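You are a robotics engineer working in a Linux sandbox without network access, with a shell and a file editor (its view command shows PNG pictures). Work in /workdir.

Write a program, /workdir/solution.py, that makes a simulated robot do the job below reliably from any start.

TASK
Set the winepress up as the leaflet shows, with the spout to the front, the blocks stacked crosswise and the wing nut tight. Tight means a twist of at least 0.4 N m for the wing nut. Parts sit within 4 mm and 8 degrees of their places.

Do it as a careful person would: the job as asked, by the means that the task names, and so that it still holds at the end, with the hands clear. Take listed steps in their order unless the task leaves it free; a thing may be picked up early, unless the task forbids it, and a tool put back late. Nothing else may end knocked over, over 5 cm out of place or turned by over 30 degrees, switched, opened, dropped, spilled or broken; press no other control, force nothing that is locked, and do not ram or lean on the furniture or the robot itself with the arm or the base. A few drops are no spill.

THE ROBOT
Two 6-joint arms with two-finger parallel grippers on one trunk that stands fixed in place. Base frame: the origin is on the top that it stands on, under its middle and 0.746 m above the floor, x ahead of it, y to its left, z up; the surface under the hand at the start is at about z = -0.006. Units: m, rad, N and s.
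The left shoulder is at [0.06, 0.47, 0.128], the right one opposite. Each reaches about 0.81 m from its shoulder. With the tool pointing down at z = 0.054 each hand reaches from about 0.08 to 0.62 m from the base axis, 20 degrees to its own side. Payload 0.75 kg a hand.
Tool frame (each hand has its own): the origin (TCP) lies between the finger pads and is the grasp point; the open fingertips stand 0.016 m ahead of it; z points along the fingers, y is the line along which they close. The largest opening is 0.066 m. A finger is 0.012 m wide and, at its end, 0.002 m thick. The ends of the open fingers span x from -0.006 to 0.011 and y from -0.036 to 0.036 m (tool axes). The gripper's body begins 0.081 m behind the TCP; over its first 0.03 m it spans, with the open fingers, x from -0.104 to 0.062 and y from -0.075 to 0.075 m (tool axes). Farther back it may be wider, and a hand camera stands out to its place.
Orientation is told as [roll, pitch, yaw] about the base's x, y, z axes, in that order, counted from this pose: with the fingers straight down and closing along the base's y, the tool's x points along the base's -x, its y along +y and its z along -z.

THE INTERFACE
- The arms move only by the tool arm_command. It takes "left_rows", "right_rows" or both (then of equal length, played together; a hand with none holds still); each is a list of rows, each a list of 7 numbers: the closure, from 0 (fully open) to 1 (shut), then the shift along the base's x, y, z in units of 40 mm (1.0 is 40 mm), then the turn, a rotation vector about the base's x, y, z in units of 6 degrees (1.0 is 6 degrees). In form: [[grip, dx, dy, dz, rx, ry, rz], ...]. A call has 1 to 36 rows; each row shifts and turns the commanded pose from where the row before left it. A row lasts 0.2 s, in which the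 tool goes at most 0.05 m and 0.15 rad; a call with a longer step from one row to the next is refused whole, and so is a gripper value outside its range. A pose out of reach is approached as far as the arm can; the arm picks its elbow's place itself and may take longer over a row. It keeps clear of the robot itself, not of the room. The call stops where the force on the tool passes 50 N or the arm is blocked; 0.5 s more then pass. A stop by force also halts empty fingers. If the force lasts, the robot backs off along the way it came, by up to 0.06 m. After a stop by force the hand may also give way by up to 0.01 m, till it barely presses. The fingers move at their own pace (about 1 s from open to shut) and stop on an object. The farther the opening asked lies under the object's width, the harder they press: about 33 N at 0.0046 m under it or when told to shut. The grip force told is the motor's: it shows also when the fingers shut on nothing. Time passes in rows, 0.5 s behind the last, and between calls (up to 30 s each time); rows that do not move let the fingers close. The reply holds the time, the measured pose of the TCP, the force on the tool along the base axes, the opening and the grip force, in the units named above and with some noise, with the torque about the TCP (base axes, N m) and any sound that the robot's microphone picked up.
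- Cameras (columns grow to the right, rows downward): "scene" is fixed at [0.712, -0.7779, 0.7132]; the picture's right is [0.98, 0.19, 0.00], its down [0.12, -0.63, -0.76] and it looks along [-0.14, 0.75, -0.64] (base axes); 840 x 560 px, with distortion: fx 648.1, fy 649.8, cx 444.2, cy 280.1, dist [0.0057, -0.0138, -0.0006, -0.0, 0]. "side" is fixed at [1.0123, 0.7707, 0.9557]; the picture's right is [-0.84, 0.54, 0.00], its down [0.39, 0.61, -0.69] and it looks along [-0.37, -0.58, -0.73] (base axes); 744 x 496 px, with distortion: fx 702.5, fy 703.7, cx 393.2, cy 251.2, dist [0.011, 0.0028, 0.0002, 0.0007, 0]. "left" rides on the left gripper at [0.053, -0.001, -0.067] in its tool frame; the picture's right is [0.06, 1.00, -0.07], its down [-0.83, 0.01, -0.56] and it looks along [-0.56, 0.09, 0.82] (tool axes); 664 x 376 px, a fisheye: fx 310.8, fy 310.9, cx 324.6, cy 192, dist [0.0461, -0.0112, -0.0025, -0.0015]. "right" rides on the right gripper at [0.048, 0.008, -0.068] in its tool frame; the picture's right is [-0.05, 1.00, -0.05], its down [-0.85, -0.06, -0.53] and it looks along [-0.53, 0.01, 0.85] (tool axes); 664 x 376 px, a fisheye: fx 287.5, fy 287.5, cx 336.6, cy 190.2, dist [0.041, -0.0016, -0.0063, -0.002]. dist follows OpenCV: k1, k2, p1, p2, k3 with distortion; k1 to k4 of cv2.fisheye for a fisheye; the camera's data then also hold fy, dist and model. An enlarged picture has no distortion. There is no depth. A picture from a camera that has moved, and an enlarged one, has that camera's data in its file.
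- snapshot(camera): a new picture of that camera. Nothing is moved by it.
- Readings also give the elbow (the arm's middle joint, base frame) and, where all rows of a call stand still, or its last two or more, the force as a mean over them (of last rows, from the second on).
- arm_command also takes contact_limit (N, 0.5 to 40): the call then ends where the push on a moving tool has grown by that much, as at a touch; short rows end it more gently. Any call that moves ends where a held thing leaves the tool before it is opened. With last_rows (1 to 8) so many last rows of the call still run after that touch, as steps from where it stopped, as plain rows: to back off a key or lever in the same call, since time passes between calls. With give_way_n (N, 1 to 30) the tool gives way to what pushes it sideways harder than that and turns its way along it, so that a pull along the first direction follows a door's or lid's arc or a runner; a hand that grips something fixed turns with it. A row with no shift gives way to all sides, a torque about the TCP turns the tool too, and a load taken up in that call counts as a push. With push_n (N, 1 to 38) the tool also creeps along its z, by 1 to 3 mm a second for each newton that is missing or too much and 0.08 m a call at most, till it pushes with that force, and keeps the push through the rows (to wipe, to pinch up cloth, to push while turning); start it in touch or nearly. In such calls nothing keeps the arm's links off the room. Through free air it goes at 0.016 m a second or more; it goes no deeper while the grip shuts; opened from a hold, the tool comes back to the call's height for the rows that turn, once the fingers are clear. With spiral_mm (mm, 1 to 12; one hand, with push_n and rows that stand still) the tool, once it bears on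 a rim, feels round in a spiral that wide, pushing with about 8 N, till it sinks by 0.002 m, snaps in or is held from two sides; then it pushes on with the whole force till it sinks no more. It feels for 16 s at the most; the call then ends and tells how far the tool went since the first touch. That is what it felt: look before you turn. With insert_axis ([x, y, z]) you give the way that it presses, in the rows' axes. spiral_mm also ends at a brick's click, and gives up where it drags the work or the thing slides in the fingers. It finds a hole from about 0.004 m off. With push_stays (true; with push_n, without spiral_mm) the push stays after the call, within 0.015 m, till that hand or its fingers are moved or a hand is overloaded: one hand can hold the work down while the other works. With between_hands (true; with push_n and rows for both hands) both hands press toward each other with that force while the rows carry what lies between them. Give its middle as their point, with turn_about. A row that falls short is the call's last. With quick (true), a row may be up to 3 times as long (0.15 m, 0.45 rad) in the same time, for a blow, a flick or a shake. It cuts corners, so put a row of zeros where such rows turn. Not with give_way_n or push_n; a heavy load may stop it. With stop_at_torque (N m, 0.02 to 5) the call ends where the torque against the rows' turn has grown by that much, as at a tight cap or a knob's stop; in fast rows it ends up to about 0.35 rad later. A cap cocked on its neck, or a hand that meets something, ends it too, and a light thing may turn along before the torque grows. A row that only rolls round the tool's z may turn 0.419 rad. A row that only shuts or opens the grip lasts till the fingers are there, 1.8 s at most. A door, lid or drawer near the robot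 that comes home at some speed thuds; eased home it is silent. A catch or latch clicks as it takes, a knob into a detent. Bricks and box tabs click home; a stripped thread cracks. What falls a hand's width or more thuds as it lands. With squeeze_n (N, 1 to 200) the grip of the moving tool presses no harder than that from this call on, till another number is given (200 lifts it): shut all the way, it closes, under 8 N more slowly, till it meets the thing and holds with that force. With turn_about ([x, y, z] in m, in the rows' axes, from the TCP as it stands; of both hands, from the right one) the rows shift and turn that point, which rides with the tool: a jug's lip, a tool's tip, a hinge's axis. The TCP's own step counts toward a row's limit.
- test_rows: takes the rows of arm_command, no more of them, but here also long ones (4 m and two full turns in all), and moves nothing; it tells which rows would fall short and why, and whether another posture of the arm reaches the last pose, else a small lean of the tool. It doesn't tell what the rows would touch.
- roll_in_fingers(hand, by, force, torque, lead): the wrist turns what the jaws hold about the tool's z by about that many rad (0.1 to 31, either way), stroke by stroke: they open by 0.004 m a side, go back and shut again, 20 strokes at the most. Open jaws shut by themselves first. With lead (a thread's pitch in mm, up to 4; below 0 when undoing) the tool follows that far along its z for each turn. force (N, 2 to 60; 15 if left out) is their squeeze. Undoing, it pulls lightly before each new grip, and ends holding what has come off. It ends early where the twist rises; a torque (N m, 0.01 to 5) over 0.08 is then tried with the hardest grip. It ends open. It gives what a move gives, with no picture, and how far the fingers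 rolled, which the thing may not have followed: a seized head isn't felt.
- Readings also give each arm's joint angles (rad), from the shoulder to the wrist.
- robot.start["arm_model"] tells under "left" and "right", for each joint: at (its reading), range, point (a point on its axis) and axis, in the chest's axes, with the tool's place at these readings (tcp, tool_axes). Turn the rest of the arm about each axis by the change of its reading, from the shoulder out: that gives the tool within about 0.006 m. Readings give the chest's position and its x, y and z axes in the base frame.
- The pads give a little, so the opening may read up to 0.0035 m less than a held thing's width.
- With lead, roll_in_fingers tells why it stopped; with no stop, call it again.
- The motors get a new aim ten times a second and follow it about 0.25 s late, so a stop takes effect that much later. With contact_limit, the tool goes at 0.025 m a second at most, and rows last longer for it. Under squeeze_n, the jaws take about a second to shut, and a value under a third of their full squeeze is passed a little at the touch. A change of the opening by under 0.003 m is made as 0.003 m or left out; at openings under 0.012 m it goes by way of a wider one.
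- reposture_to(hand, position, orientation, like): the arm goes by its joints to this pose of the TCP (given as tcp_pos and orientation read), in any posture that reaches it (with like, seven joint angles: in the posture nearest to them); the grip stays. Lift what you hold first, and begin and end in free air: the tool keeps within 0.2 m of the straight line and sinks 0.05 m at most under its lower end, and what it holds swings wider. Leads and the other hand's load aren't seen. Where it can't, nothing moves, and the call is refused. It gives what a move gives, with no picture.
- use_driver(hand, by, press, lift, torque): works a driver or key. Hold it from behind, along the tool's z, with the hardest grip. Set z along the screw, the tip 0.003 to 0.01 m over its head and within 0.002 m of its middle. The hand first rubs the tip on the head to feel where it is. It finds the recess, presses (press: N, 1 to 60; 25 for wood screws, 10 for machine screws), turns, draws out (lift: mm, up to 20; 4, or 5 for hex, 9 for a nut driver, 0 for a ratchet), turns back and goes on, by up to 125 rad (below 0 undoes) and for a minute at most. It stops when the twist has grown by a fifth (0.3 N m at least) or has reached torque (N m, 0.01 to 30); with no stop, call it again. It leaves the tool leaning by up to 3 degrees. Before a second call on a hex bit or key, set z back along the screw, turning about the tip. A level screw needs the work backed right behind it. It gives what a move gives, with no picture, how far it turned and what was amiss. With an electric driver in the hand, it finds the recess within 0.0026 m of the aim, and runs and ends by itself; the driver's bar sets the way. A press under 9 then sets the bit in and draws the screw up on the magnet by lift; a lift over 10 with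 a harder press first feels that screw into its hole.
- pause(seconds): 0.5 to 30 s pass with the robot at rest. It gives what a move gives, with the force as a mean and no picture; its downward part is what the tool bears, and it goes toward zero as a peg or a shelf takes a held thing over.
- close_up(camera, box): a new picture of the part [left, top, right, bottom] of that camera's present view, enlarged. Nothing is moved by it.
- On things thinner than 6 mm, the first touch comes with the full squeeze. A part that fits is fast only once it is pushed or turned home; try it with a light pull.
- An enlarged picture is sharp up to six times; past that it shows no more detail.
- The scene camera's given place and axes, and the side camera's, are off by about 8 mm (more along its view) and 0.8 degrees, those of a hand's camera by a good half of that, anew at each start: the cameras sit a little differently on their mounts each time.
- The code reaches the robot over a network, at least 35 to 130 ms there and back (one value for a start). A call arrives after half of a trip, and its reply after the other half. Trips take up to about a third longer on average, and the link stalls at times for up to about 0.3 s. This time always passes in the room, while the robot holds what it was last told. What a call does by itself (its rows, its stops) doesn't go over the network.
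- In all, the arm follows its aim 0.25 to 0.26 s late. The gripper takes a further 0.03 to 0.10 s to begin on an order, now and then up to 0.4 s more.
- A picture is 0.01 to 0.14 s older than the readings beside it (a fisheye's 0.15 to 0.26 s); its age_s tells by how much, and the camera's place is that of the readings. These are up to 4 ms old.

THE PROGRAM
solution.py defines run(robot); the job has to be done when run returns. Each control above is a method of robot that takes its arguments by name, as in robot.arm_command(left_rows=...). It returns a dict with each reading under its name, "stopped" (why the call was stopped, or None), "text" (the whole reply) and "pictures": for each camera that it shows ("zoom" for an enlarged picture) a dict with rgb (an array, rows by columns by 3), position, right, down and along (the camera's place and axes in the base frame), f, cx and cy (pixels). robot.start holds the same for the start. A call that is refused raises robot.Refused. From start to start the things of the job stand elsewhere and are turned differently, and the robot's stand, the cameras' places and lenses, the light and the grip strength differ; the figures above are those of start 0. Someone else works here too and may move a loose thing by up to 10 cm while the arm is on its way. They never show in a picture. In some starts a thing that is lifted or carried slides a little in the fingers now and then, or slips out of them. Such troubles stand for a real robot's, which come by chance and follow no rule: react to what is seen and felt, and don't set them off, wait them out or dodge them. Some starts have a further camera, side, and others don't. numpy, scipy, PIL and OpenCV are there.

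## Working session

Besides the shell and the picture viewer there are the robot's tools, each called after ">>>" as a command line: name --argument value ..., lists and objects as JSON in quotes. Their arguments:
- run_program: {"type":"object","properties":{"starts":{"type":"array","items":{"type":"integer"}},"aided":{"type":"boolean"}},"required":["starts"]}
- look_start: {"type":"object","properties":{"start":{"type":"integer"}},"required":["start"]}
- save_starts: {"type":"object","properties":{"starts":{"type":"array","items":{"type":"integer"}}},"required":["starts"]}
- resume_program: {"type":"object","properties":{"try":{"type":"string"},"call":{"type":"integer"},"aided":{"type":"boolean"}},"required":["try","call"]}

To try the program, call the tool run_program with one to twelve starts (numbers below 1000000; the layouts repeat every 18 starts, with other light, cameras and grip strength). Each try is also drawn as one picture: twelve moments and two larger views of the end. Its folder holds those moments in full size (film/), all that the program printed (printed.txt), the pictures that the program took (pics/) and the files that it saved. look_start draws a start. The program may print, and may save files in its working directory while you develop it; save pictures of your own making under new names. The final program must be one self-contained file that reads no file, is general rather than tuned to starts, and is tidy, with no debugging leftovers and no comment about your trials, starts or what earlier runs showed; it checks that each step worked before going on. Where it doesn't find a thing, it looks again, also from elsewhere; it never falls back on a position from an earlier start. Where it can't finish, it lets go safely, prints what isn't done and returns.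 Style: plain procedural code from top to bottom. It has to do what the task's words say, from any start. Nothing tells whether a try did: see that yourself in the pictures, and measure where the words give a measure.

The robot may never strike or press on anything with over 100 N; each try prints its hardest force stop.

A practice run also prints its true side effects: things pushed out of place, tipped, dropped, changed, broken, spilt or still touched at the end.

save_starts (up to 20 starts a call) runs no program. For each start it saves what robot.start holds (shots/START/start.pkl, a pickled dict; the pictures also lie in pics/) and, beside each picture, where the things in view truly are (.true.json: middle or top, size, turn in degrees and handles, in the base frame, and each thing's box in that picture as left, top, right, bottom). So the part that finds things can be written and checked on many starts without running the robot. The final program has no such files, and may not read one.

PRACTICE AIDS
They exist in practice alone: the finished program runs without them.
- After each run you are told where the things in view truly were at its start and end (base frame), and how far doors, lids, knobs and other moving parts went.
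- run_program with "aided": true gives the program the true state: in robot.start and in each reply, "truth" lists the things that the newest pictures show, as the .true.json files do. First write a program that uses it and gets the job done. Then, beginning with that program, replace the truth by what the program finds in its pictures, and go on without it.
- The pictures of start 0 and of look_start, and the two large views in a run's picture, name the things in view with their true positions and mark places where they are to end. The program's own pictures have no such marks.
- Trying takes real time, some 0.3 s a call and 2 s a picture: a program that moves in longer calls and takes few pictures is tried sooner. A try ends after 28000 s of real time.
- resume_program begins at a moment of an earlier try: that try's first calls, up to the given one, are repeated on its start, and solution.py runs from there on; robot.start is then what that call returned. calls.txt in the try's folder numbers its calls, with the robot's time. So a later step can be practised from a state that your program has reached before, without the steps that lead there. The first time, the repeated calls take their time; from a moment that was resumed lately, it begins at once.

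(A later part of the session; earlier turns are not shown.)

```bash
cd /workdir && ls runs/024_start30 | grep -v '^p[0-9]' ; ls runs/024_start30/film; python3 mont.py tmp/a.png 3 0.62 $(for n in 12 16 10 13 5 15; do echo shots/$n/pics/000_scene.png; done)
```

```text
calls.txt
drives.pkl
end.pkl
film
film.png
log.txt
pics
printed.txt
recover235.pkl
recover650.pkl
rows.pkl
solution.py
start.pkl
step_basket.pkl
step_lower.pkl
step_moon.pkl
step_nut.pkl
step_pan.pkl
step_plate.pkl
step_screw_down.pkl
step_tighten.pkl
step_upper.pkl
00_0s.png
01_73s.png
02_113s.png
03_175s.png
04_255s.png
05_355s.png
06_491s.png
07_675s.png
08_930s.png
09_1088s.png
10_1276s.png
11_1459s.png
```

View /workdir/tmp/a.png

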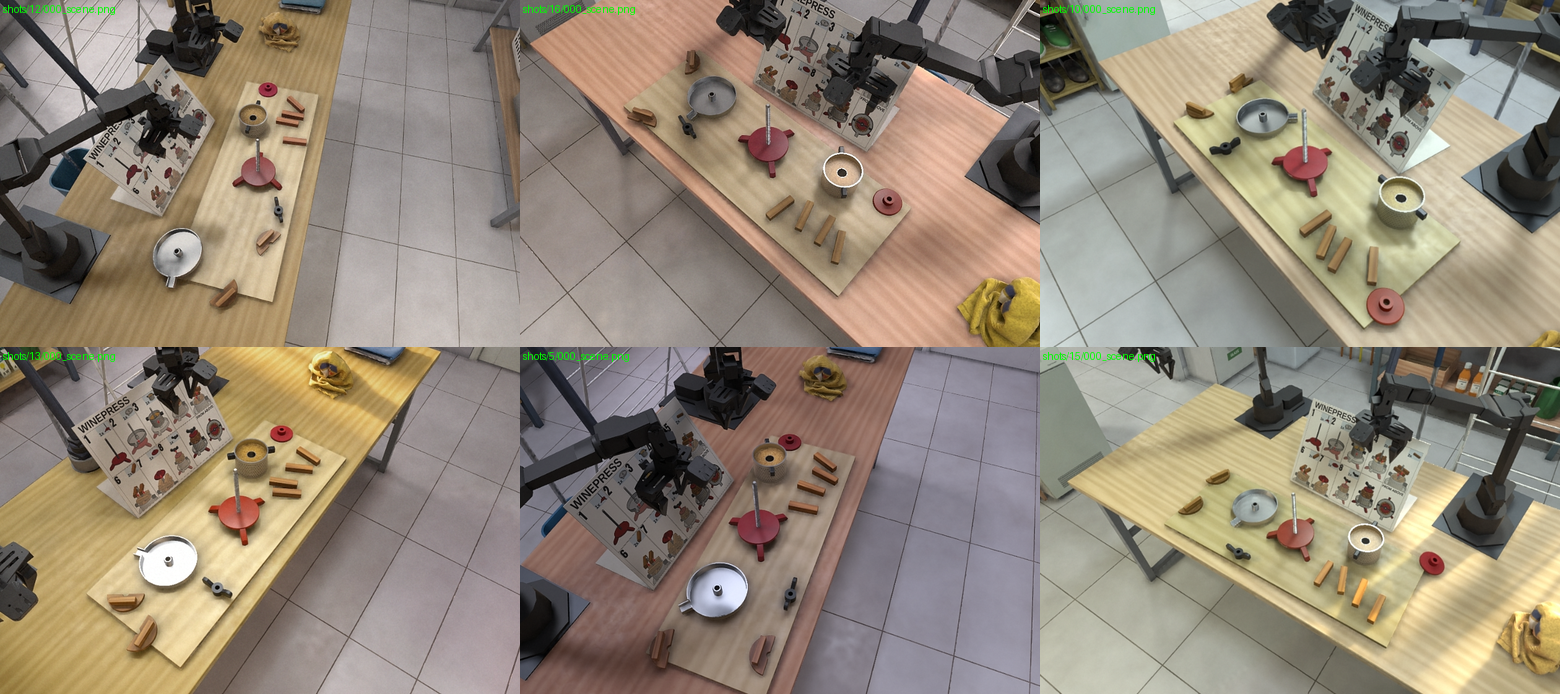

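```bash
cd /workdir && export OMP_NUM_THREADS=1 OPENBLAS_NUM_THREADS=1 && cat > tmp/t12.py <<'E'
exec(open('dev/off.py').read())
for c in (88,133):
    v=restore('024_start30',c); learn(v)
    name='basket'; h='left'; print('stand',place('stand')[:3,3], heading(place('stand'))/DEG, 'dist',[norm((place('stand')[:3,3]-SHOULDER[k])[:2]) for k in HANDS])
    g=inverse(state['belief'][name]); print('tilt',np.degrees(np.arccos(-g[2,2])),'basket tilt',np.degrees(np.arccos(place(name)[2,2])))
    poses=level_poses(name,[MEETING_POINT]); tools=holding(h,poses)[:,None]
    print('strain',strains(tools,0,.3,.4)[:,0,0]); print('own',on_own_side(tools)[:,0,0])
    goals=places('basket')[0]; poses=np.array([place('stand')@g for g in goals]); tools=holding(h,poses)[:,None]
    rise=hover_height(name,goals[0])
    print(strains(tools,rise,.3,.4)[:,0,0]); print(joints_for(h,tools[:,0])); print(joints_for(h,raised(tools[:,0],rise)))
    print([grip_crowding(name,poses[i],h,tools[i],rise,obstacles(name)) for i in range(2) if np.isfinite(joints_for(h,raised(tools[i],rise))).all()])
E
python3 tmp/t12.py; cat tmp/fake_all.txt
```

```text
stand [ 0.48 -0.03  0.01] -110.93944436457984 dist [np.float64(0.6519607617970016), np.float64(0.6110549186055354)]
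tilt 52.75509263887446 basket tilt 1.8235904345789478
strain [ inf  inf 1.37 0.   0.    inf  inf  inf  inf  inf  inf  inf]
own [False False False False False False False False False False False False]
[inf inf]
[[-1.03   nan   nan   nan   nan   nan]
 [-0.67  0.76  1.02 -0.8   0.74  1.16]]
[[-1.03   nan   nan   nan   nan   nan]
 [-0.67   nan   nan   nan   nan   nan]]
[]
stand [ 0.48 -0.03  0.01] -110.91277031031335 dist [np.float64(0.6521106036680495), np.float64(0.6112900355319719)]
tilt 43.00381247848349 basket tilt 8.317295687319461
strain [ inf  inf  inf  inf  inf  inf  inf  inf 0.36  inf  inf  inf]
own [False False False False False False False False False False False False]
[inf inf]
[[-0.9   0.58  1.26 -0.28  0.58  0.49]
 [-0.87   nan   nan   nan   nan   nan]]
[[-0.9   0.61  0.61 -0.15  1.18  0.3 ]
 [-0.87   nan   nan   nan   nan   nan]]
[array([0.04])]
```

```bash
cd /workdir && W=220 ./lg 024_start30 120 137; cat tmp/fake_all.txt
```

```text
c120 look scene stand:78 pan:76 basket:74 b1:89 b2:82 b3:87 b4:88 plate:76 | basket true [-178.9 -93.3 -0.3] y111 t0 err [0.6 0.1 0.4] y-0 t0
c120 PLAN 4.4 left basket goal
c120 PICK basket left at [458.4 172.4 6.8] grip [34.8 -34.8 65.1] tilt 52 wall 671
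c123 travel left [-0.6 2.6 -5.9 1.4 1.9 -0.3]
c124 look left stand:64 pan:64 basket:66 m1:53 m2:45 | basket true [-178.9 -93.3 -0.3] y111 t0 err [0.3 0.4 0.4] y-0 t0
c126 glide left [0.6 0.4 2.0 0.5 -0.1 0.3]
c127 glide left [-0.6 -0.5 -1.1 -0.2 0.2 0.0 ]
c128 shut left 0.0055
c129 glide left [0.4 0.5 2.7 0.5 -1.0 0.3]
c129 mass 0.300
c130 look left basket:29 m1:5 | basket true [-174.1 -94.6 25.7] y110 t8 err [-5.9 2.5 2.3] y1 t1
c131 look left basket:36 stand:34 | basket true [-174.1 -94.6 25.7] y110 t8 err [1.0 -0.1 -1.1] y-2 t7
c132 look right pan:71 b1:78 b2:85 b3:79 b4:62 plate:74 stand:71 basket:72 | basket true [-174.1 -94.6 25.7] y110 t8 err [0.4 -0.4 1.2] y0 t8
c133 look scene stand:80 pan:80 b1:87 b2:82 b3:88 b4:80 plate:62 basket:74 | basket true [-174.1 -94.6 25.7] y110 t8 err [-0.1 -0.2 0.8] y0 t8
c133 PLAN 6.1 left basket [455.5 169.3 6.6]
c133 put_down
c134 travel left [-0.3 -0.2 2.4 0.4 -0.5 -0.3]
c135 look left basket:66 b3:77 | basket true [-175.0 -95.0 22.7] y140 t1 err [0.7 0.5 0.3] y1 t1
c136 look scene stand:79 pan:78 b1:86 b2:82 b3:88 b4:87 plate:75 basket:75 | basket true [-175.0 -95.0 22.7] y140 t1 err [0.7 0.6 0.4] y1 t1
c137 glide left [-1.3 0.1 0.8 0.1 0.3 -0.1]
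```

```bash
cd /workdir && export OMP_NUM_THREADS=1 OPENBLAS_NUM_THREADS=1 && python3 dev/show.py cols=2 w=760 024_start30 108 130 131 132
```

```text
024_start30 108 left finger-left:0.75 finger+left:0.70 basket:0.30 block2:0.83 block3:0.85
024_start30 130 left finger-left:0.66 finger+left:0.65 basket:0.29 moon1:0.05
024_start30 131 left finger-left:0.66 finger+left:0.63 basket:0.36 stand:0.34
024_start30 132 right finger+right:0.61 pan:0.71 block1:0.78 block2:0.85 block3:0.79 block4:0.62 plate:0.74 stand:0.71 basket:0.54
```

View /workdir/tmp/a.png

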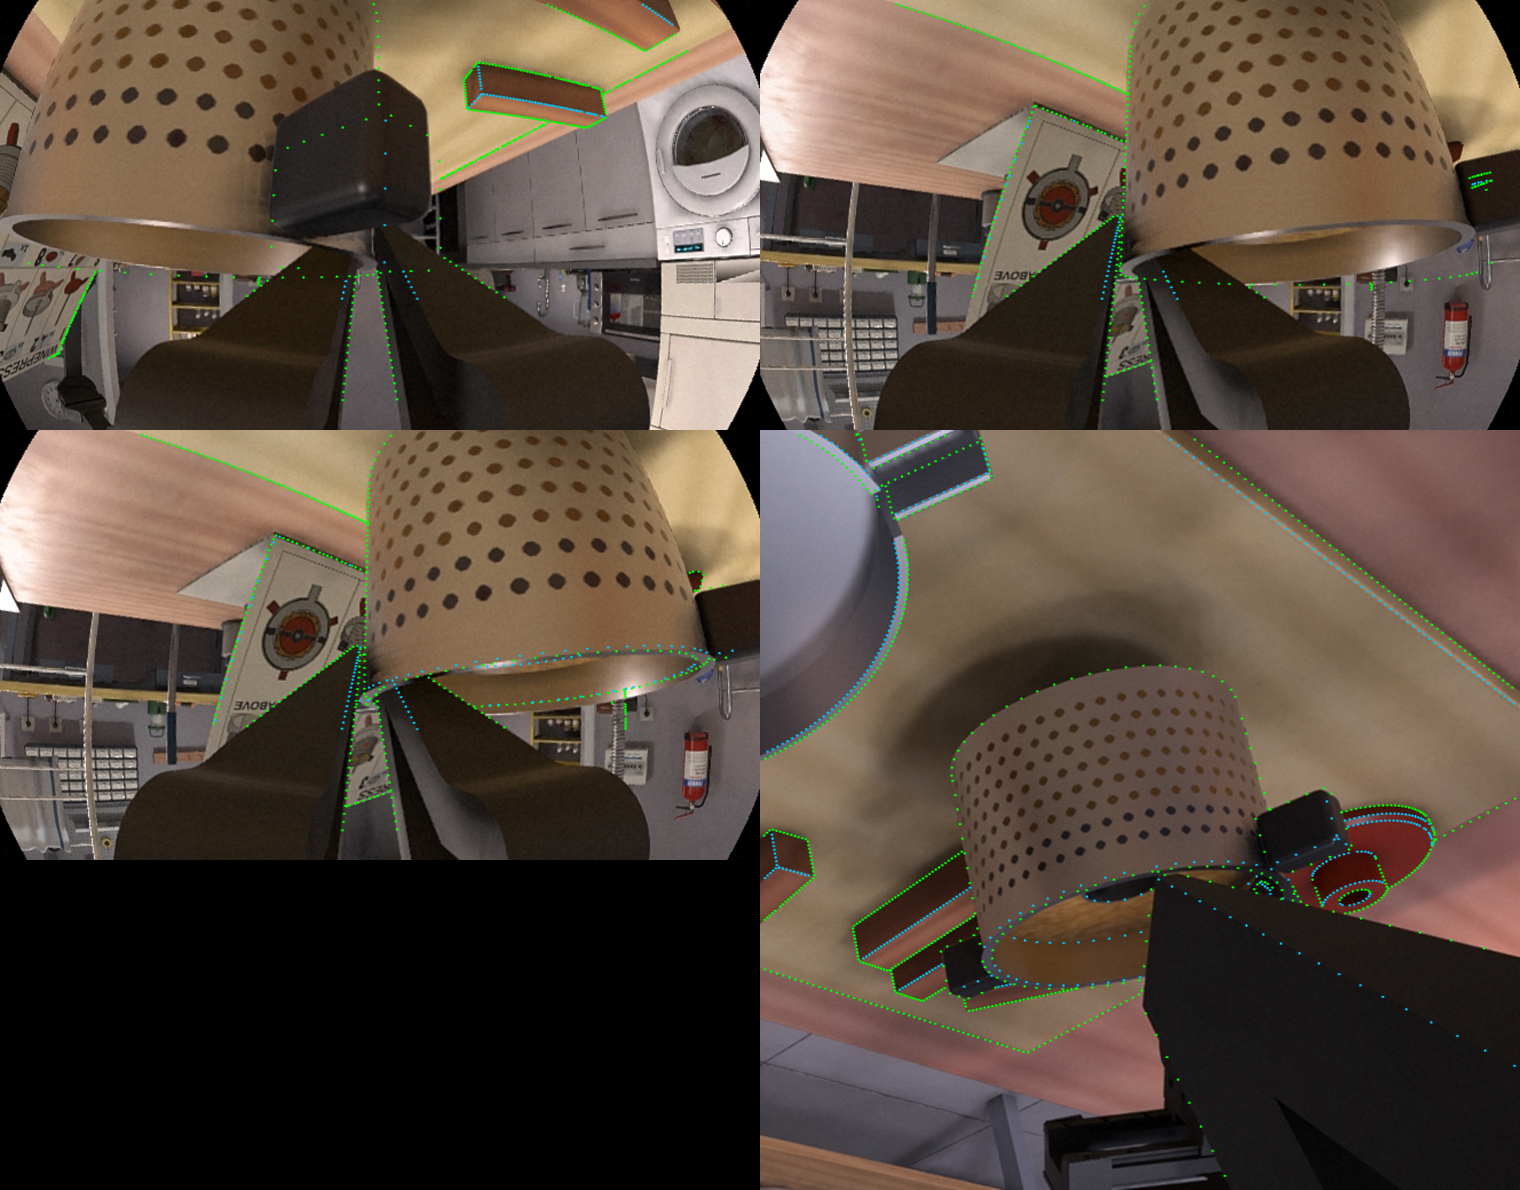

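```bash
cd /workdir && sleep 420; cat tmp/fake_all.txt; W=200 ./lg 024_start34 432 490 'look|PLAN|PICK' | cut -c1-110
```

```text
0 stR52 paR45 baL45 moR45 moR45 blL52 blL52 >R45 blL30 blL37 plL61 nuR45 crankL41 nuL52 OK 194 moves 33s
1 stL52 paR45 >L45 baL45 moR45 (8.7) moR0 (8.6) ~ (5.9) moR61 (5.0) >L45 blL52 blL52 blL52 blL45 >R52 plL52 (11.2) crankR33 nuR45 crankL48 nuR52 OK 221 moves 36s
2 stL52 paR45 baL45 (4.2) moR0 (4.1) ~ moR45 (6.5) moR27 (6.3) ~ moL52 moR45 blL52 blL52 blL52 blL52 >R45 plL37 nuR61 crankL41 nuL45 OK 225 moves 37s
3 stL52 paR37 baL45 moR45 moR30 blL37 blL52 blL37 blL27 ~ blL52 plL45 nuR45 crankL41 nuR37 OK 201 moves 30s
4 stR52 paR45 baL45 (5.4) moR45 (4.7) >L45 (7.5) moR27 (6.3) ~ moL45 blL37 blL52 blL37 blL52 plL52 nuR52 crankL41 nuL37 OK 207 moves 29s
5 stL52 paR45 baL45 moR45 (9.7) moR29 (7.7) ~ moL52 blL52 blL27 blL0 ~ blL61 (5.7) blL15 (4.3) ~ blL52 blL61 plL45 nuR45 crankL41 nuL52 OK 225 moves 56s
6 stL52 paR45 baL45 moR45 moR52 [Mishap: no free way for the right arm.] [Mishap: no free way for the right arm.] [Mishap: no free way for the right arm.] (5.2) [Mishap: no free way for the right arm.] (6.7) [Mishap: no free way for the right arm.] (7.8) ~ (4.8) moR45 (4.2) >L45 blL27 blL37 blL52 blL52 >R52 plL45 nuR45 crankL41 nuR61 OK 214 moves 41s
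7 stR52 paR45 baL45 moR45 moR37 blL52 blL37 blL37 (12.0) blL27 (4.5) ~ blL52 plL37 nuR52 crankL41 nuL37 OK 196 moves 33s
8 stL52 paR45 baL45 moR45 (6.1) moR45 (5.1) ~ moL52 moR45 blL52 blL52 blL30 (5.9) blL15 (4.3) ~ blL52 plL37 nuR52 crankL41 nuL45 OK 220 moves 48s
9 stL52 paR37 baL52 moR45 (5.1) moR29 blL37 blL52 (5.8) blL15 (5.8) ~ blL52 >R45 (6.1) blL15 (5.9) ~ blL52 >R45 plL52 nuR45 crankR41 nuR52 OK 221 moves 64s
10 stL52 paR45 >L45 baL45 (5.2) moR15 (5.1) ~ moR61 (12.7) moR25 (10.6) ~ (4.7) moL45 blL27 blL37 blL45 blL52 plL52 nuR61 crankL41 nuL61 OK 217 moves 36s
11 stL52 paR45 baL45 (4.6) moR15 (4.5) ~ moL45 (6.7) moR29 (5.3) ~ moL37 blL52 blL52 blL52 blL37 plL37 nuR45 crankL41 nuL45 OK 211 moves 30s
c433 look left stand:75 basket:71 m1:46 b1:75 b3:72 b4:73 nut:67 | b 4 true [-22.7 -5.1 138.9] y-76 t0 err [-0
c434 look right stand:77 pan:69 basket:64 m1:59 m2:50 b1:77 b2:71 b3:62 b4:72 plate:72 | b 4 true [-22.7 -5.1 
c435 look scene stand:75 pan:75 basket:68 m1:59 m2:45 b1:72 b3:72 b4:77 nut:74 | b 4 true [-22.7 -5.1 138.9] y
c435 PLAN 16.0 left b 2 [609.8 219.1 8.2]
c437 look right stand:64 pan:54 basket:53 m1:16 m2:34 b1:59 b2:64 b3:46 b4:64 plate:58 nut:71 | b 4 true [-22.
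c437 PICK b 2 left at [580.1 51.7 7.8] grip [-10.5 0.0 11.0 ] tilt 38 wall 1766
c439 look left pan:74 b2:86 stand:74 | b 2 true [108.9 -94.9 -0.1] y-71 t0 err [-26.4 -23.8 0.0 ] y-14 t0
c449 look left b2:72 | b 2 true [108.4 -96.2 29.9] y-71 t11 err [-26.4 -23.8 -0.1] y-14 t7
c449 PLAN 9.8 left b 2 [609.7 219.1 8.2]
c451 look left b2:75 stand:18 | b 2 true [269.0 -40.3 21.9] y-122 t6 err [-17.4 -65.4 0.7] y-15 t4
c452 look scene b2:71 | b 2 true [269.0 -40.3 21.9] y-122 t6 err [-17.4 -65.3 0.5] y-15 t5
c458 look left stand:72 pan:72 b2:87 | b 2 true [273.0 -41.6 -0.1] y-121 t0 err [-18.4 -66.9 0.1] y-14 t0
c459 look scene b2:82 | b 2 true [273.0 -41.6 -0.1] y-121 t0 err [-20.5 -66.9 -1.9] y-14 t2
c459 PLAN 8.1 left b 2 goal
c459 PICK b 2 left at [611.3 219.4 6.2] grip [21.0 -0.0 11.] tilt 61 wall 1868
c462 look left stand:52 pan:52 b2:80 nut:32 | b 2 true [273.0 -41.6 -0.1] y-121 t0 err [-18.5 -66.6 -0.0 ] y-1
c469 look left b2:75 stand:43 pan:43 nut:40 | b 2 true [273.1 -43.8 24.9] y-121 t1 err [-18.3 -65.7 -0.5] y-15
c469 PLAN 0.1 left b 2 goal
c472 look left b2:78 stand:66 b1:66 b3:7 b4:20 nut:3 | b 2 true [29.9 4.7 167.9] y-75 t2 err [0.3 -5.5 1.1] y-
c473 look right stand:68 pan:64 basket:63 m1:13 m2:27 b1:51 b3:9 b4:10 plate:80 b2:82 | b 2 true [29.0 4.2 167
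c474 look scene stand:79 pan:79 basket:53 m1:20 m2:38 b1:54 b3:7 b4:9 nut:74 b2:76 | b 2 true [29.0 4.2 167.9]
c476 look left b2:76 stand:75 basket:62 m1:11 m2:36 b1:75 b3:40 b4:30 nut:67 | b 2 true [19.1 5.8 145.9] y-76 
c477 look right stand:64 pan:64 basket:61 m1:12 m2:27 b1:54 b3:8 b4:9 plate:78 b2:76 | b 2 true [19.1 5.8 145.
c478 look scene stand:74 pan:74 basket:50 m1:22 m2:35 b1:48 b3:4 b4:20 nut:74 b2:76 | b 2 true [19.1 5.8 145.9
c480 look left b2:77 stand:77 basket:71 m1:17 m2:30 b1:77 b4:22 nut:64 | b 2 true [18.2 5.3 139.9] y-76 t0 err
c481 look right stand:66 pan:66 basket:57 m1:14 m2:30 b1:53 b3:7 b4:11 plate:78 b2:80 | b 2 true [18.2 5.3 139
c487 look left stand:62 basket:62 b1:59 b2:48 b3:9 b4:8 nut:66 | b 2 true [20.5 3.1 135.9] y-75 t12 err [-0.5 
c488 look right stand:65 pan:63 basket:65 m1:15 m2:38 b1:58 b2:55 b3:10 b4:10 plate:81 | b 2 true [20.5 3.1 13
c489 look scene stand:76 pan:76 basket:58 m1:27 m2:23 b1:54 b2:74 b3:5 b4:11 nut:75 | b 2 true [20.5 3.1 135.9
c489 PLAN 0.7 left b 2 goal
c489 PICK b 2 left at [449.0 17.1 142.2] grip [21.0 0.0 11.] tilt 52 wall 1952
```

```bash
cd /workdir && export OMP_NUM_THREADS=1 OPENBLAS_NUM_THREADS=1 && tail -6 tmp/fake_all.txt; python3 - <<'E'
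s=open('dev/fake.py').read()
s=s.replace('''    try: _grasp(n,h,g)
''','''    q=joints_for(h,np.array([place(n)@g,backed_off(place(n)@g)])); 
    for k in known(THINGS[1:]):
        if k!=n:
            c,r=body(h,q,opening_for(n)); d=(cKDTree(apply(place(k),skin(k))).query(c)[0]-r).min()
            if d<.006 and n not in stack(): OUT.append(f'<{k[:2]}{"*"*(k in stack())}{d*1e3:.0f}>')
    try: _grasp(n,h,g)
''')
s=s.replace("if __name__=='__main__':","exec(open(os.environ['PATCH']).read() if 'PATCH' in os.environ else '')\nif __name__=='__main__':")
open('dev/fake.py','w').write(s)
E
cat > tmp/p1.py <<'E'
def _best(names, goals):
    if kind(names[0])=='block': names=[min(names,key=lambda n:norm(middle_of(n)-middle_of('stand')))]
    plans = [(*plan(name, goals, False), name) for name in names]
    if min(found[0] for found in plans) > 2.6:
        plans = [(*plan(name, goals, True), name) for name in names]
    return min(plans, key=lambda found: found[0])
E
(python3 dev/fake.py 16 7 13 9 5 > tmp/f1.txt 2>&1 &); PATCH=tmp/p1.py python3 dev/fake.py 16 7 13 9 5; sleep 20; cat tmp/f1.txt
```

```text
6 stL52 paR45 baL45 moR45 moR52 [Mishap: no free way for the right arm.] [Mishap: no free way for the right arm.] [Mishap: no free way for the right arm.] (5.2) [Mishap: no free way for the right arm.] (6.7) [Mishap: no free way for the right arm.] (7.8) ~ (4.8) moR45 (4.2) >L45 blL27 blL37 blL52 blL52 >R52 plL45 nuR45 crankL41 nuR61 OK 214 moves 41s
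7 stR52 paR45 baL45 moR45 moR37 blL52 blL37 blL37 (12.0) blL27 (4.5) ~ blL52 plL37 nuR52 crankL41 nuL37 OK 196 moves 33s
8 stL52 paR45 baL45 moR45 (6.1) moR45 (5.1) ~ moL52 moR45 blL52 blL52 blL30 (5.9) blL15 (4.3) ~ blL52 plL37 nuR52 crankL41 nuL45 OK 220 moves 48s
9 stL52 paR37 baL52 moR45 (5.1) moR29 blL37 blL52 (5.8) blL15 (5.8) ~ blL52 >R45 (6.1) blL15 (5.9) ~ blL52 >R45 plL52 nuR45 crankR41 nuR52 OK 221 moves 64s
10 stL52 paR45 >L45 baL45 (5.2) moR15 (5.1) ~ moR61 (12.7) moR25 (10.6) ~ (4.7) moL45 blL27 blL37 blL45 blL52 plL52 nuR61 crankL41 nuL61 OK 217 moves 36s
11 stL52 paR45 baL45 (4.6) moR15 (4.5) ~ moL45 (6.7) moR29 (5.3) ~ moL37 blL52 blL52 blL52 blL37 plL37 nuR45 crankL41 nuL45 OK 211 moves 30s
16 stR52 paR37 (4.9) baL52 >R52 moR52 <nu5> (6.2) moR45 (4.8) [Mishap: no free way for the right arm.] (6.3) [Mishap: no free way for the right arm.] (7.8) [Mishap: no free way for the right arm.] (8.5) ~ (5.8) moR45 (5.1) >L45 (9.6) blL52 <pa*4> <ba*2> (5.0) ~ blL52 (4.7) blL45 <pa*5> <ba*6> >R45 blL52 blL52 >R45 plL52 nuR37 crankR41 nuR45 OK 232 moves 61s
7 stR52 paR45 baL45 moR45 moR37 (12.1) blL27 <ba*-1> <mo*3> (4.6) ~ blL52 blL37 blL37 blL52 plL37 nuR52 crankL41 nuL37 OK 196 moves 45s
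13 stL52 paR45 >L45 baL45 moR52 moR15 ~ moR52 (12.0) blL29 <pa*5> blL27 blL52 (6.9) blL15 (6.2) ~ blL52 >R61 blL61 plL52 nuR61 crankL41 nuL45 OK 231 moves 63s
9 stL52 paR37 <mo6> baL52 moR45 (5.1) moR29 blL37 blL45 (5.8) blL15 (5.8) ~ blL52 >R45 blL52 >R45 plL52 nuR45 crankR41 nuR52 OK 212 moves 59s
5 stL52 paR45 baL45 moR45 (9.7) moR29 (7.7) ~ moL52 (5.3) blL15 ~ blL27 blL52 blL52 blL0 ~ blL61 plL45 nuR45 crankL41 nuL52 OK 215 moves 71s
16 stR52 paR37 (4.9) baL52 >R52 moR52 <nu5> (6.2) moR45 (4.8) [Mishap: no free way for the right arm.] (6.3) [Mishap: no free way for the right arm.] (7.8) [Mishap: no free way for the right arm.] (8.5) ~ (5.8) moR45 (5.1) >L45 blL52 blL52 >R45 blL45 <pa*5> <bl*6> (14.2) blL46 <ba*3> plL52 nuR37 crankR41 nuR45 OK 215 moves 65s
7 stR52 paR45 baL45 moR45 moR37 blL52 blL37 blL37 (12.0) blL27 <ba*-1> <mo*3> <bl*-0> (4.5) ~ blL52 plL37 nuR52 crankL41 nuL37 OK 196 moves 51s
13 stL52 paR45 >L45 baL45 moR52 moR15 ~ moR52 blL52 blL27 (4.1) blL45 <pa*6> (18.4) blL29 <pa*5> (14.8) ~ blL52 >R61 plL52 nuR61 crankL41 nuL45 OK 221 moves 67s
9 stL52 paR37 <mo6> baL52 moR45 (5.1) moR29 blL37 blL52 (5.8) blL15 (5.8) ~ blL52 >R45 (6.1) blL15 (5.9) ~ blL52 >R45 plL52 nuR45 crankR41 nuR52 OK 221 moves 86s
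```

```bash
cd /workdir && export OMP_NUM_THREADS=1 OPENBLAS_NUM_THREADS=1 && tail -6 tmp/fake_all.txt; cat > dev/top.py <<'E'
def top(arms=(),extra=(),title=''):
    im=np.full((420,620,3),255,np.uint8); px=lambda p:(int(310-p[1]*600),int(450-p[0]*600))
    for k in known():
        col={'board':(220,220,220),'leaflet':(255,200,150),'stand':(0,0,255)}.get(k,(0,120,0))
        for p in apply(place(k),skin(k)[::2]): cv2.circle(im,px(p),0,col)
    for p in extra: cv2.circle(im,px(p),3,(255,0,255),-1)
    for h,q,o in arms:
        for c,r in zip(*body(h,q,o)): cv2.circle(im,px(c),int(r*600),(0,0,0) if c[2]-r<.13 else (150,150,150))
    cv2.putText(im,title,(5,15),0,.5,(0,0,0)); return im
E
cat > tmp/p2.py <<'E'
exec(open('tmp/p1.py').read()); exec(open('dev/top.py').read())
IMS=[]; _g2=grasp
class Done(BaseException): pass
def grasp(n,h,g):
    if kind(n)=='block':
        IMS.append(top([(h,joints_for(h,place(n)@g),opening_for(n))],[T['stand'][0][:3,3]],' '.join(OUT[-3:])+str([round(norm((place('stand')[:3,3]-SHOULDER[k])[:2]),3).item() for k in HANDS]))); sheet(IMS,2,w=620); raise Done
    _g2(n,h,g)
_f=fake
def fake(n):
    try: _f(n)
    except Done: pass
E
PATCH=tmp/p2.py python3 dev/fake.py 16 7 13 12
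```

```text
12 stR52 paR45 baL52 moR45 (8.6) moR52 (7.8) (5.3) >L45 (4.4) ~ moL45 blL52 blL45 >R45 blL52 blL45 plL52 (inf) crankR46 nuR45 crankR48 nuL52 OK 214 moves 39s
13 stL52 paR45 >L45 baL45 moR52 moR15 ~ moR52 blL52 blL27 (4.1) blL45 (18.4) blL29 (14.8) ~ blL52 >R61 plL52 nuR61 crankL41 nuL45 OK 221 moves 84s
14 stL52 paR45 baL45 moR45 moR37 blL30 blL27 blL52 (5.8) blL0 (5.3) ~ blL61 plL37 nuR45 crankL41 nuR52 OK 196 moves 62s
15 stL52 paR45 >L37 baL45 (5.0) moR45 (4.3) >L45 (8.2) moR15 (8.0) ~ (5.1) moR45 (4.4) >L45 blL52 blL52 blL52 (4.7) blL15 ~ blL52 plL37 (inf) crankR56 nuR52 crankL41 nuL45 OK 234 moves 82s
16 stR52 paR37 (4.9) baL52 >R52 moR52 (6.2) moR45 (4.8) [Mishap: no free way for the right arm.] (6.3) [Mishap: no free way for the right arm.] (7.8) [Mishap: no free way for the right arm.] (8.5) ~ (5.8) moR45 (5.1) >L45 blL52 blL52 >R45 blL45 (14.2) blL46 plL52 nuR37 crankR41 nuR45 OK 215 moves 64s
17 stL52 paR45 baL45 (5.8) moR52 (4.3) >L45 (7.7) moR48 (6.2) >L45 blL37 blL45 blL52 blL37 plL37 nuR52 crankL41 nuR45 OK 207 moves 23s
```

View /workdir/tmp/a.png

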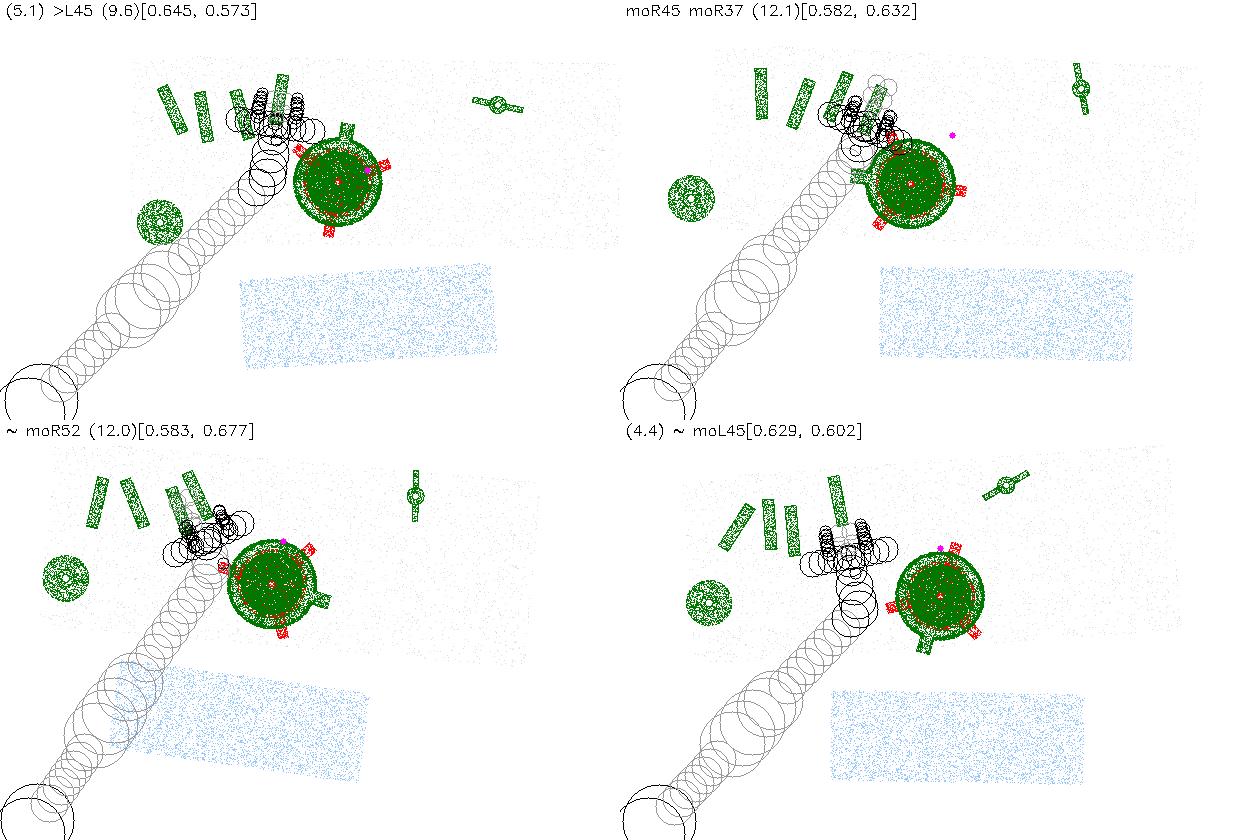

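```bash
cd /workdir && cat > tmp/e1.py <<'E'
exec(open('dev/ed.py').read())
# --- turn of round things
redef('best_turned','''
def best_turned(name, pose, views):
    """Of all turns of a round thing about its axis, the one at which its legs, handles or spout agree best."""
    period, stride, _ = SEARCHES[name]
    poses, totals = pose @ about(Z, wrapped(np.arange(0, period, stride / 2), period) * DEG), 0
    for view in views:
        note(view["reply"])
        scores = np.array([agreement(view, name, turned, 0.002) for turned in poses])
        totals += scores * np.median(scores)
    return poses[totals.argmax()]
''')
redef('learn','''
def learn(view):
    """Fits the fingers with what they hold and the things that lie about. Gives how well each one matches.

    The stand answers for all that is on it.
    """
    groups, matches = [fingers(hand) + known([held(hand)]) for hand in sorted(HANDS, key=lambda hand: hand != view["camera"])], {}
    groups.insert(int(view["camera"] in HANDS), [name for name in known(THINGS[2:]) if not carrier(name)])
    for group in filter(None, groups):
        matches.update(fit(view, group))
    if matches.keys() & stack():
        matches["stand"] = max(matches.get(name, 0) for name in stack())
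    state["matches"].update(matches)
    return matches


def views_of(name, hand, *further, radius=0.12):
    """The whole view of a hand's camera, and enlarged views of a thing from further cameras."""
    return [picture(hand), *filter(None, [picture(camera, middle_of(name), radius) for camera in further])]


def jumped(name, views, jump):
    """Where a thing is if it has jumped, as from a slip or a push, and matches clearly better there. The stand takes its load along."""
    names, calm, scores = stack() if name == "stand" else [name], saved(), []
    shown = sorted(((visible_edges(view, names)[2].sum(), view) for view in views), key=lambda pair: -pair[0])
    for spread in (0 * jump, jump * (FLAT if name == "stand" else 1)):
        loosen(names, spread, middle_of(name))
        matches = [np.mean(list(fit(view, names).values()) or 0) for _, view in shown]
        scores.append(np.average([*matches, 0], weights=[*(weight for weight, _ in shown), 10]))
        found = {part: state["belief"][part] for part in names}
        state.update(calm)
    return found if scores[1] > max(scores[0] + 0.06, GOOD_MATCH) else {}


def follow(suspects, views, jump=JUMP):
    """Learns from pictures in which these things may have jumped. Gives those that some picture shows where they are believed."""
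    before, matches = saved(), [learn(view) for view in views]
    jumps = list(filter(None, [jumped(name, views, jump) for name in suspects]))
    if jumps:
        state.update(before)
        for found in jumps:
            state["belief"].update(found)
            loosen(list(found), JUMP / 3 * (FLAT if "stand" in found else 1))
        matches = [learn(view) for view in views]
    return [name for name in suspects if max(match.get(name, 0) for match in matches) >= GOOD_MATCH]
''')
redef('sees','''
def sees(name, hand, *further, jump=JUMP):
    return bool(follow([name], views_of(name, hand, *further, radius=0.1 + 3 * jump[0]), jump))


def check_turn(name, views):
    """Sets the belief right if a round thing is turned otherwise than it says."""
    pose = best_turned(name, place(name), views)
    if norm(difference(pose, place(name))) > 0.01:
        state["belief"][name] = pose
        loosen([name], [0.001, 0.001, 0, 0, 0, 0.1])
        follow([name], views)
''')
E
python3 tmp/e1.py && cat > tmp/t13.py <<'E'
# replays groups of pictures of aided runs with the new jump test
exec(open('dev/off.py').read())
import re
def err(name):
    T=true_poses(state['truth'],scale())[0]; c=[k for k in T if kind(k)==kind(name)]
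    if not c or 'stand' not in T: return ''
    rel=inverse(place('stand'))@place(name); back=inverse(T['stand'][0]); mid=np.array([v[1] for v in TRUE.values() if v[0]==kind(name)][0])*scale()/1e3
    k=min(c,key=lambda k:norm(apply(back@T[k][0],mid)-apply(rel,mid))); t=back@T[k][0]
    return f"{((apply(rel,mid)-apply(t,mid))*1e3).round(1)} y{wrapped(heading(rel)-heading(t),np.pi)/DEG:.0f} t{np.arccos(min(rel[2,2],1))/DEG:.0f}/{T[k][1]}"
_j=jumped; NT=[0]
def jumped(n,views,j):
    r=_j(n,views,j); NT[0]+=1
    if r:
        e0=err(n); b=saved(); state['belief']={**state['belief'],**r}; e1=err(n); state.update(b)
        print(run_,grp,n,'held' if carrier(n) else 'seat' if n in state['seats'] else 'free',e0,'->',e1,flush=True)
    return r
for run_ in sys.argv[1:]:
    cs=sorted(int(f[-8:-4]) for f in glob.glob(f'runs/{run_}/p*.pkl')); G=[]
    for c in cs:
        if G and G[-1][-1]==c-1 and len(G[-1])<3: G[-1].append(c)
        else: G.append([c])
    t=time.time()
    for grp in G:
        if grp[0]<25: continue
        V=[restore(run_,c) for c in grp[::-1]][::-1]
        if 'nut' in state['seats']: continue
        for v in V: v['reply']=state['reply']
        sus=[held(h) for h in HANDS if held(h)]
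        if not sus and len(V)==3: sus=[n for n in known((*MOONS,*BLOCKS,'plate')) if norm((middle_of(n)-middle_of('stand'))[:2])<.07]
        if sus: follow(sus,V)
    print(run_,NT[0],'tests %.0fs'%(time.time()-t))
E
export OMP_NUM_THREADS=1 OPENBLAS_NUM_THREADS=1; (timeout 560 python3 tmp/t13.py 024_start30 024_start28 024_start20 > tmp/o1.txt 2>&1 &) ; sleep 2; timeout 560 python3 tmp/t13.py 024_start27 024_start33 024_start31; cat tmp/o1.txt
```

```text
024_start27 [45] pan held [0.5 1.4 0.6] y-3 t1/2 -> [-1.2  1.3 -0.9] y-3 t2/2
024_start27 [97, 98] basket held [-0.2 -0.5  0.4] y-0 t2/2 -> [-0.3 -0.6 -0.4] y-0 t2/2
024_start27 [194] moon 1 held [-0.7  0.4 -0.4] y-0 t3/10 -> [-0.7  1.7 -1.8] y-0 t10/10
024_start27 [425, 426] block 4 held [0.4 0.9 0.7] y-0 t1/1 -> [1.  0.4 0.3] y0 t1/1
024_start27 [510, 511, 512] nut held [-0.7  0.6 -0.3] y1 t2/2 -> [-0.8  1.4 -2.1] y-0 t2/2
024_start27 107 tests 56s
024_start33 219 tests 59s
024_start31 [359] block 2 held [-1.6  1.3  0.2] y0 t1/10 -> [-1.   1.2  0.7] y1 t9/10
024_start31 313 tests 52s
024_start30 [108] basket held [-4.2 -2.2  1.3] y-0 t1/6 -> [-0.5 -2.3 -0.3] y-2 t6/6
024_start30 [130, 131, 132] basket held [-1.5 -0.5  0.8] y-1 t6/8 -> [-0.5 -0.2  0.9] y0 t8/8
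024_start30 [152, 153, 154] basket held [-1.3 -0.7  0.8] y-1 t5/7 -> [-0.4 -0.2  0.9] y-0 t7/7
024_start30 [175, 176, 177] basket held [-1.  -0.4  0.6] y-1 t6/8 -> [-0.2 -0.   0.7] y0 t8/8
024_start30 [197] basket held [-3.5 -3.2  1.5] y1 t1/7 -> [-0.1 -0.2 -0.1] y0 t7/7
024_start30 [254] basket held [2.  2.  7.3] y-8 t7/14 -> [1.  0.1 1. ] y0 t14/14
024_start30 143 tests 73s
024_start28 [86, 87] pan held [-11.5 -18.9   1.2] y62 t2/3 -> [-11.3 -19.4   1.1] y62 t3/3
024_start28 [178] moon 2 held [ 1.  -3.7 -0.3] y2 t4/9 -> [-0.  -2.3  0.2] y1 t8/9
024_start28 [223, 224, 225] moon 1 held [ 0.2  2.8 -5.3] y1 t1/19 -> [ 1.  -3.5  0.6] y1 t19/19
024_start28 [229, 230] moon 1 held [-2.2 -3.6  2.7] y0 t4/6 -> [-2.1 -3.   1.1] y0 t6/6
024_start28 255 tests 64s
024_start20 [176, 177, 178] moon 2 held [-0.7 -0.1 -0.7] y0 t0/0 -> [-1.5  0.  -1.2] y1 t0/0
```

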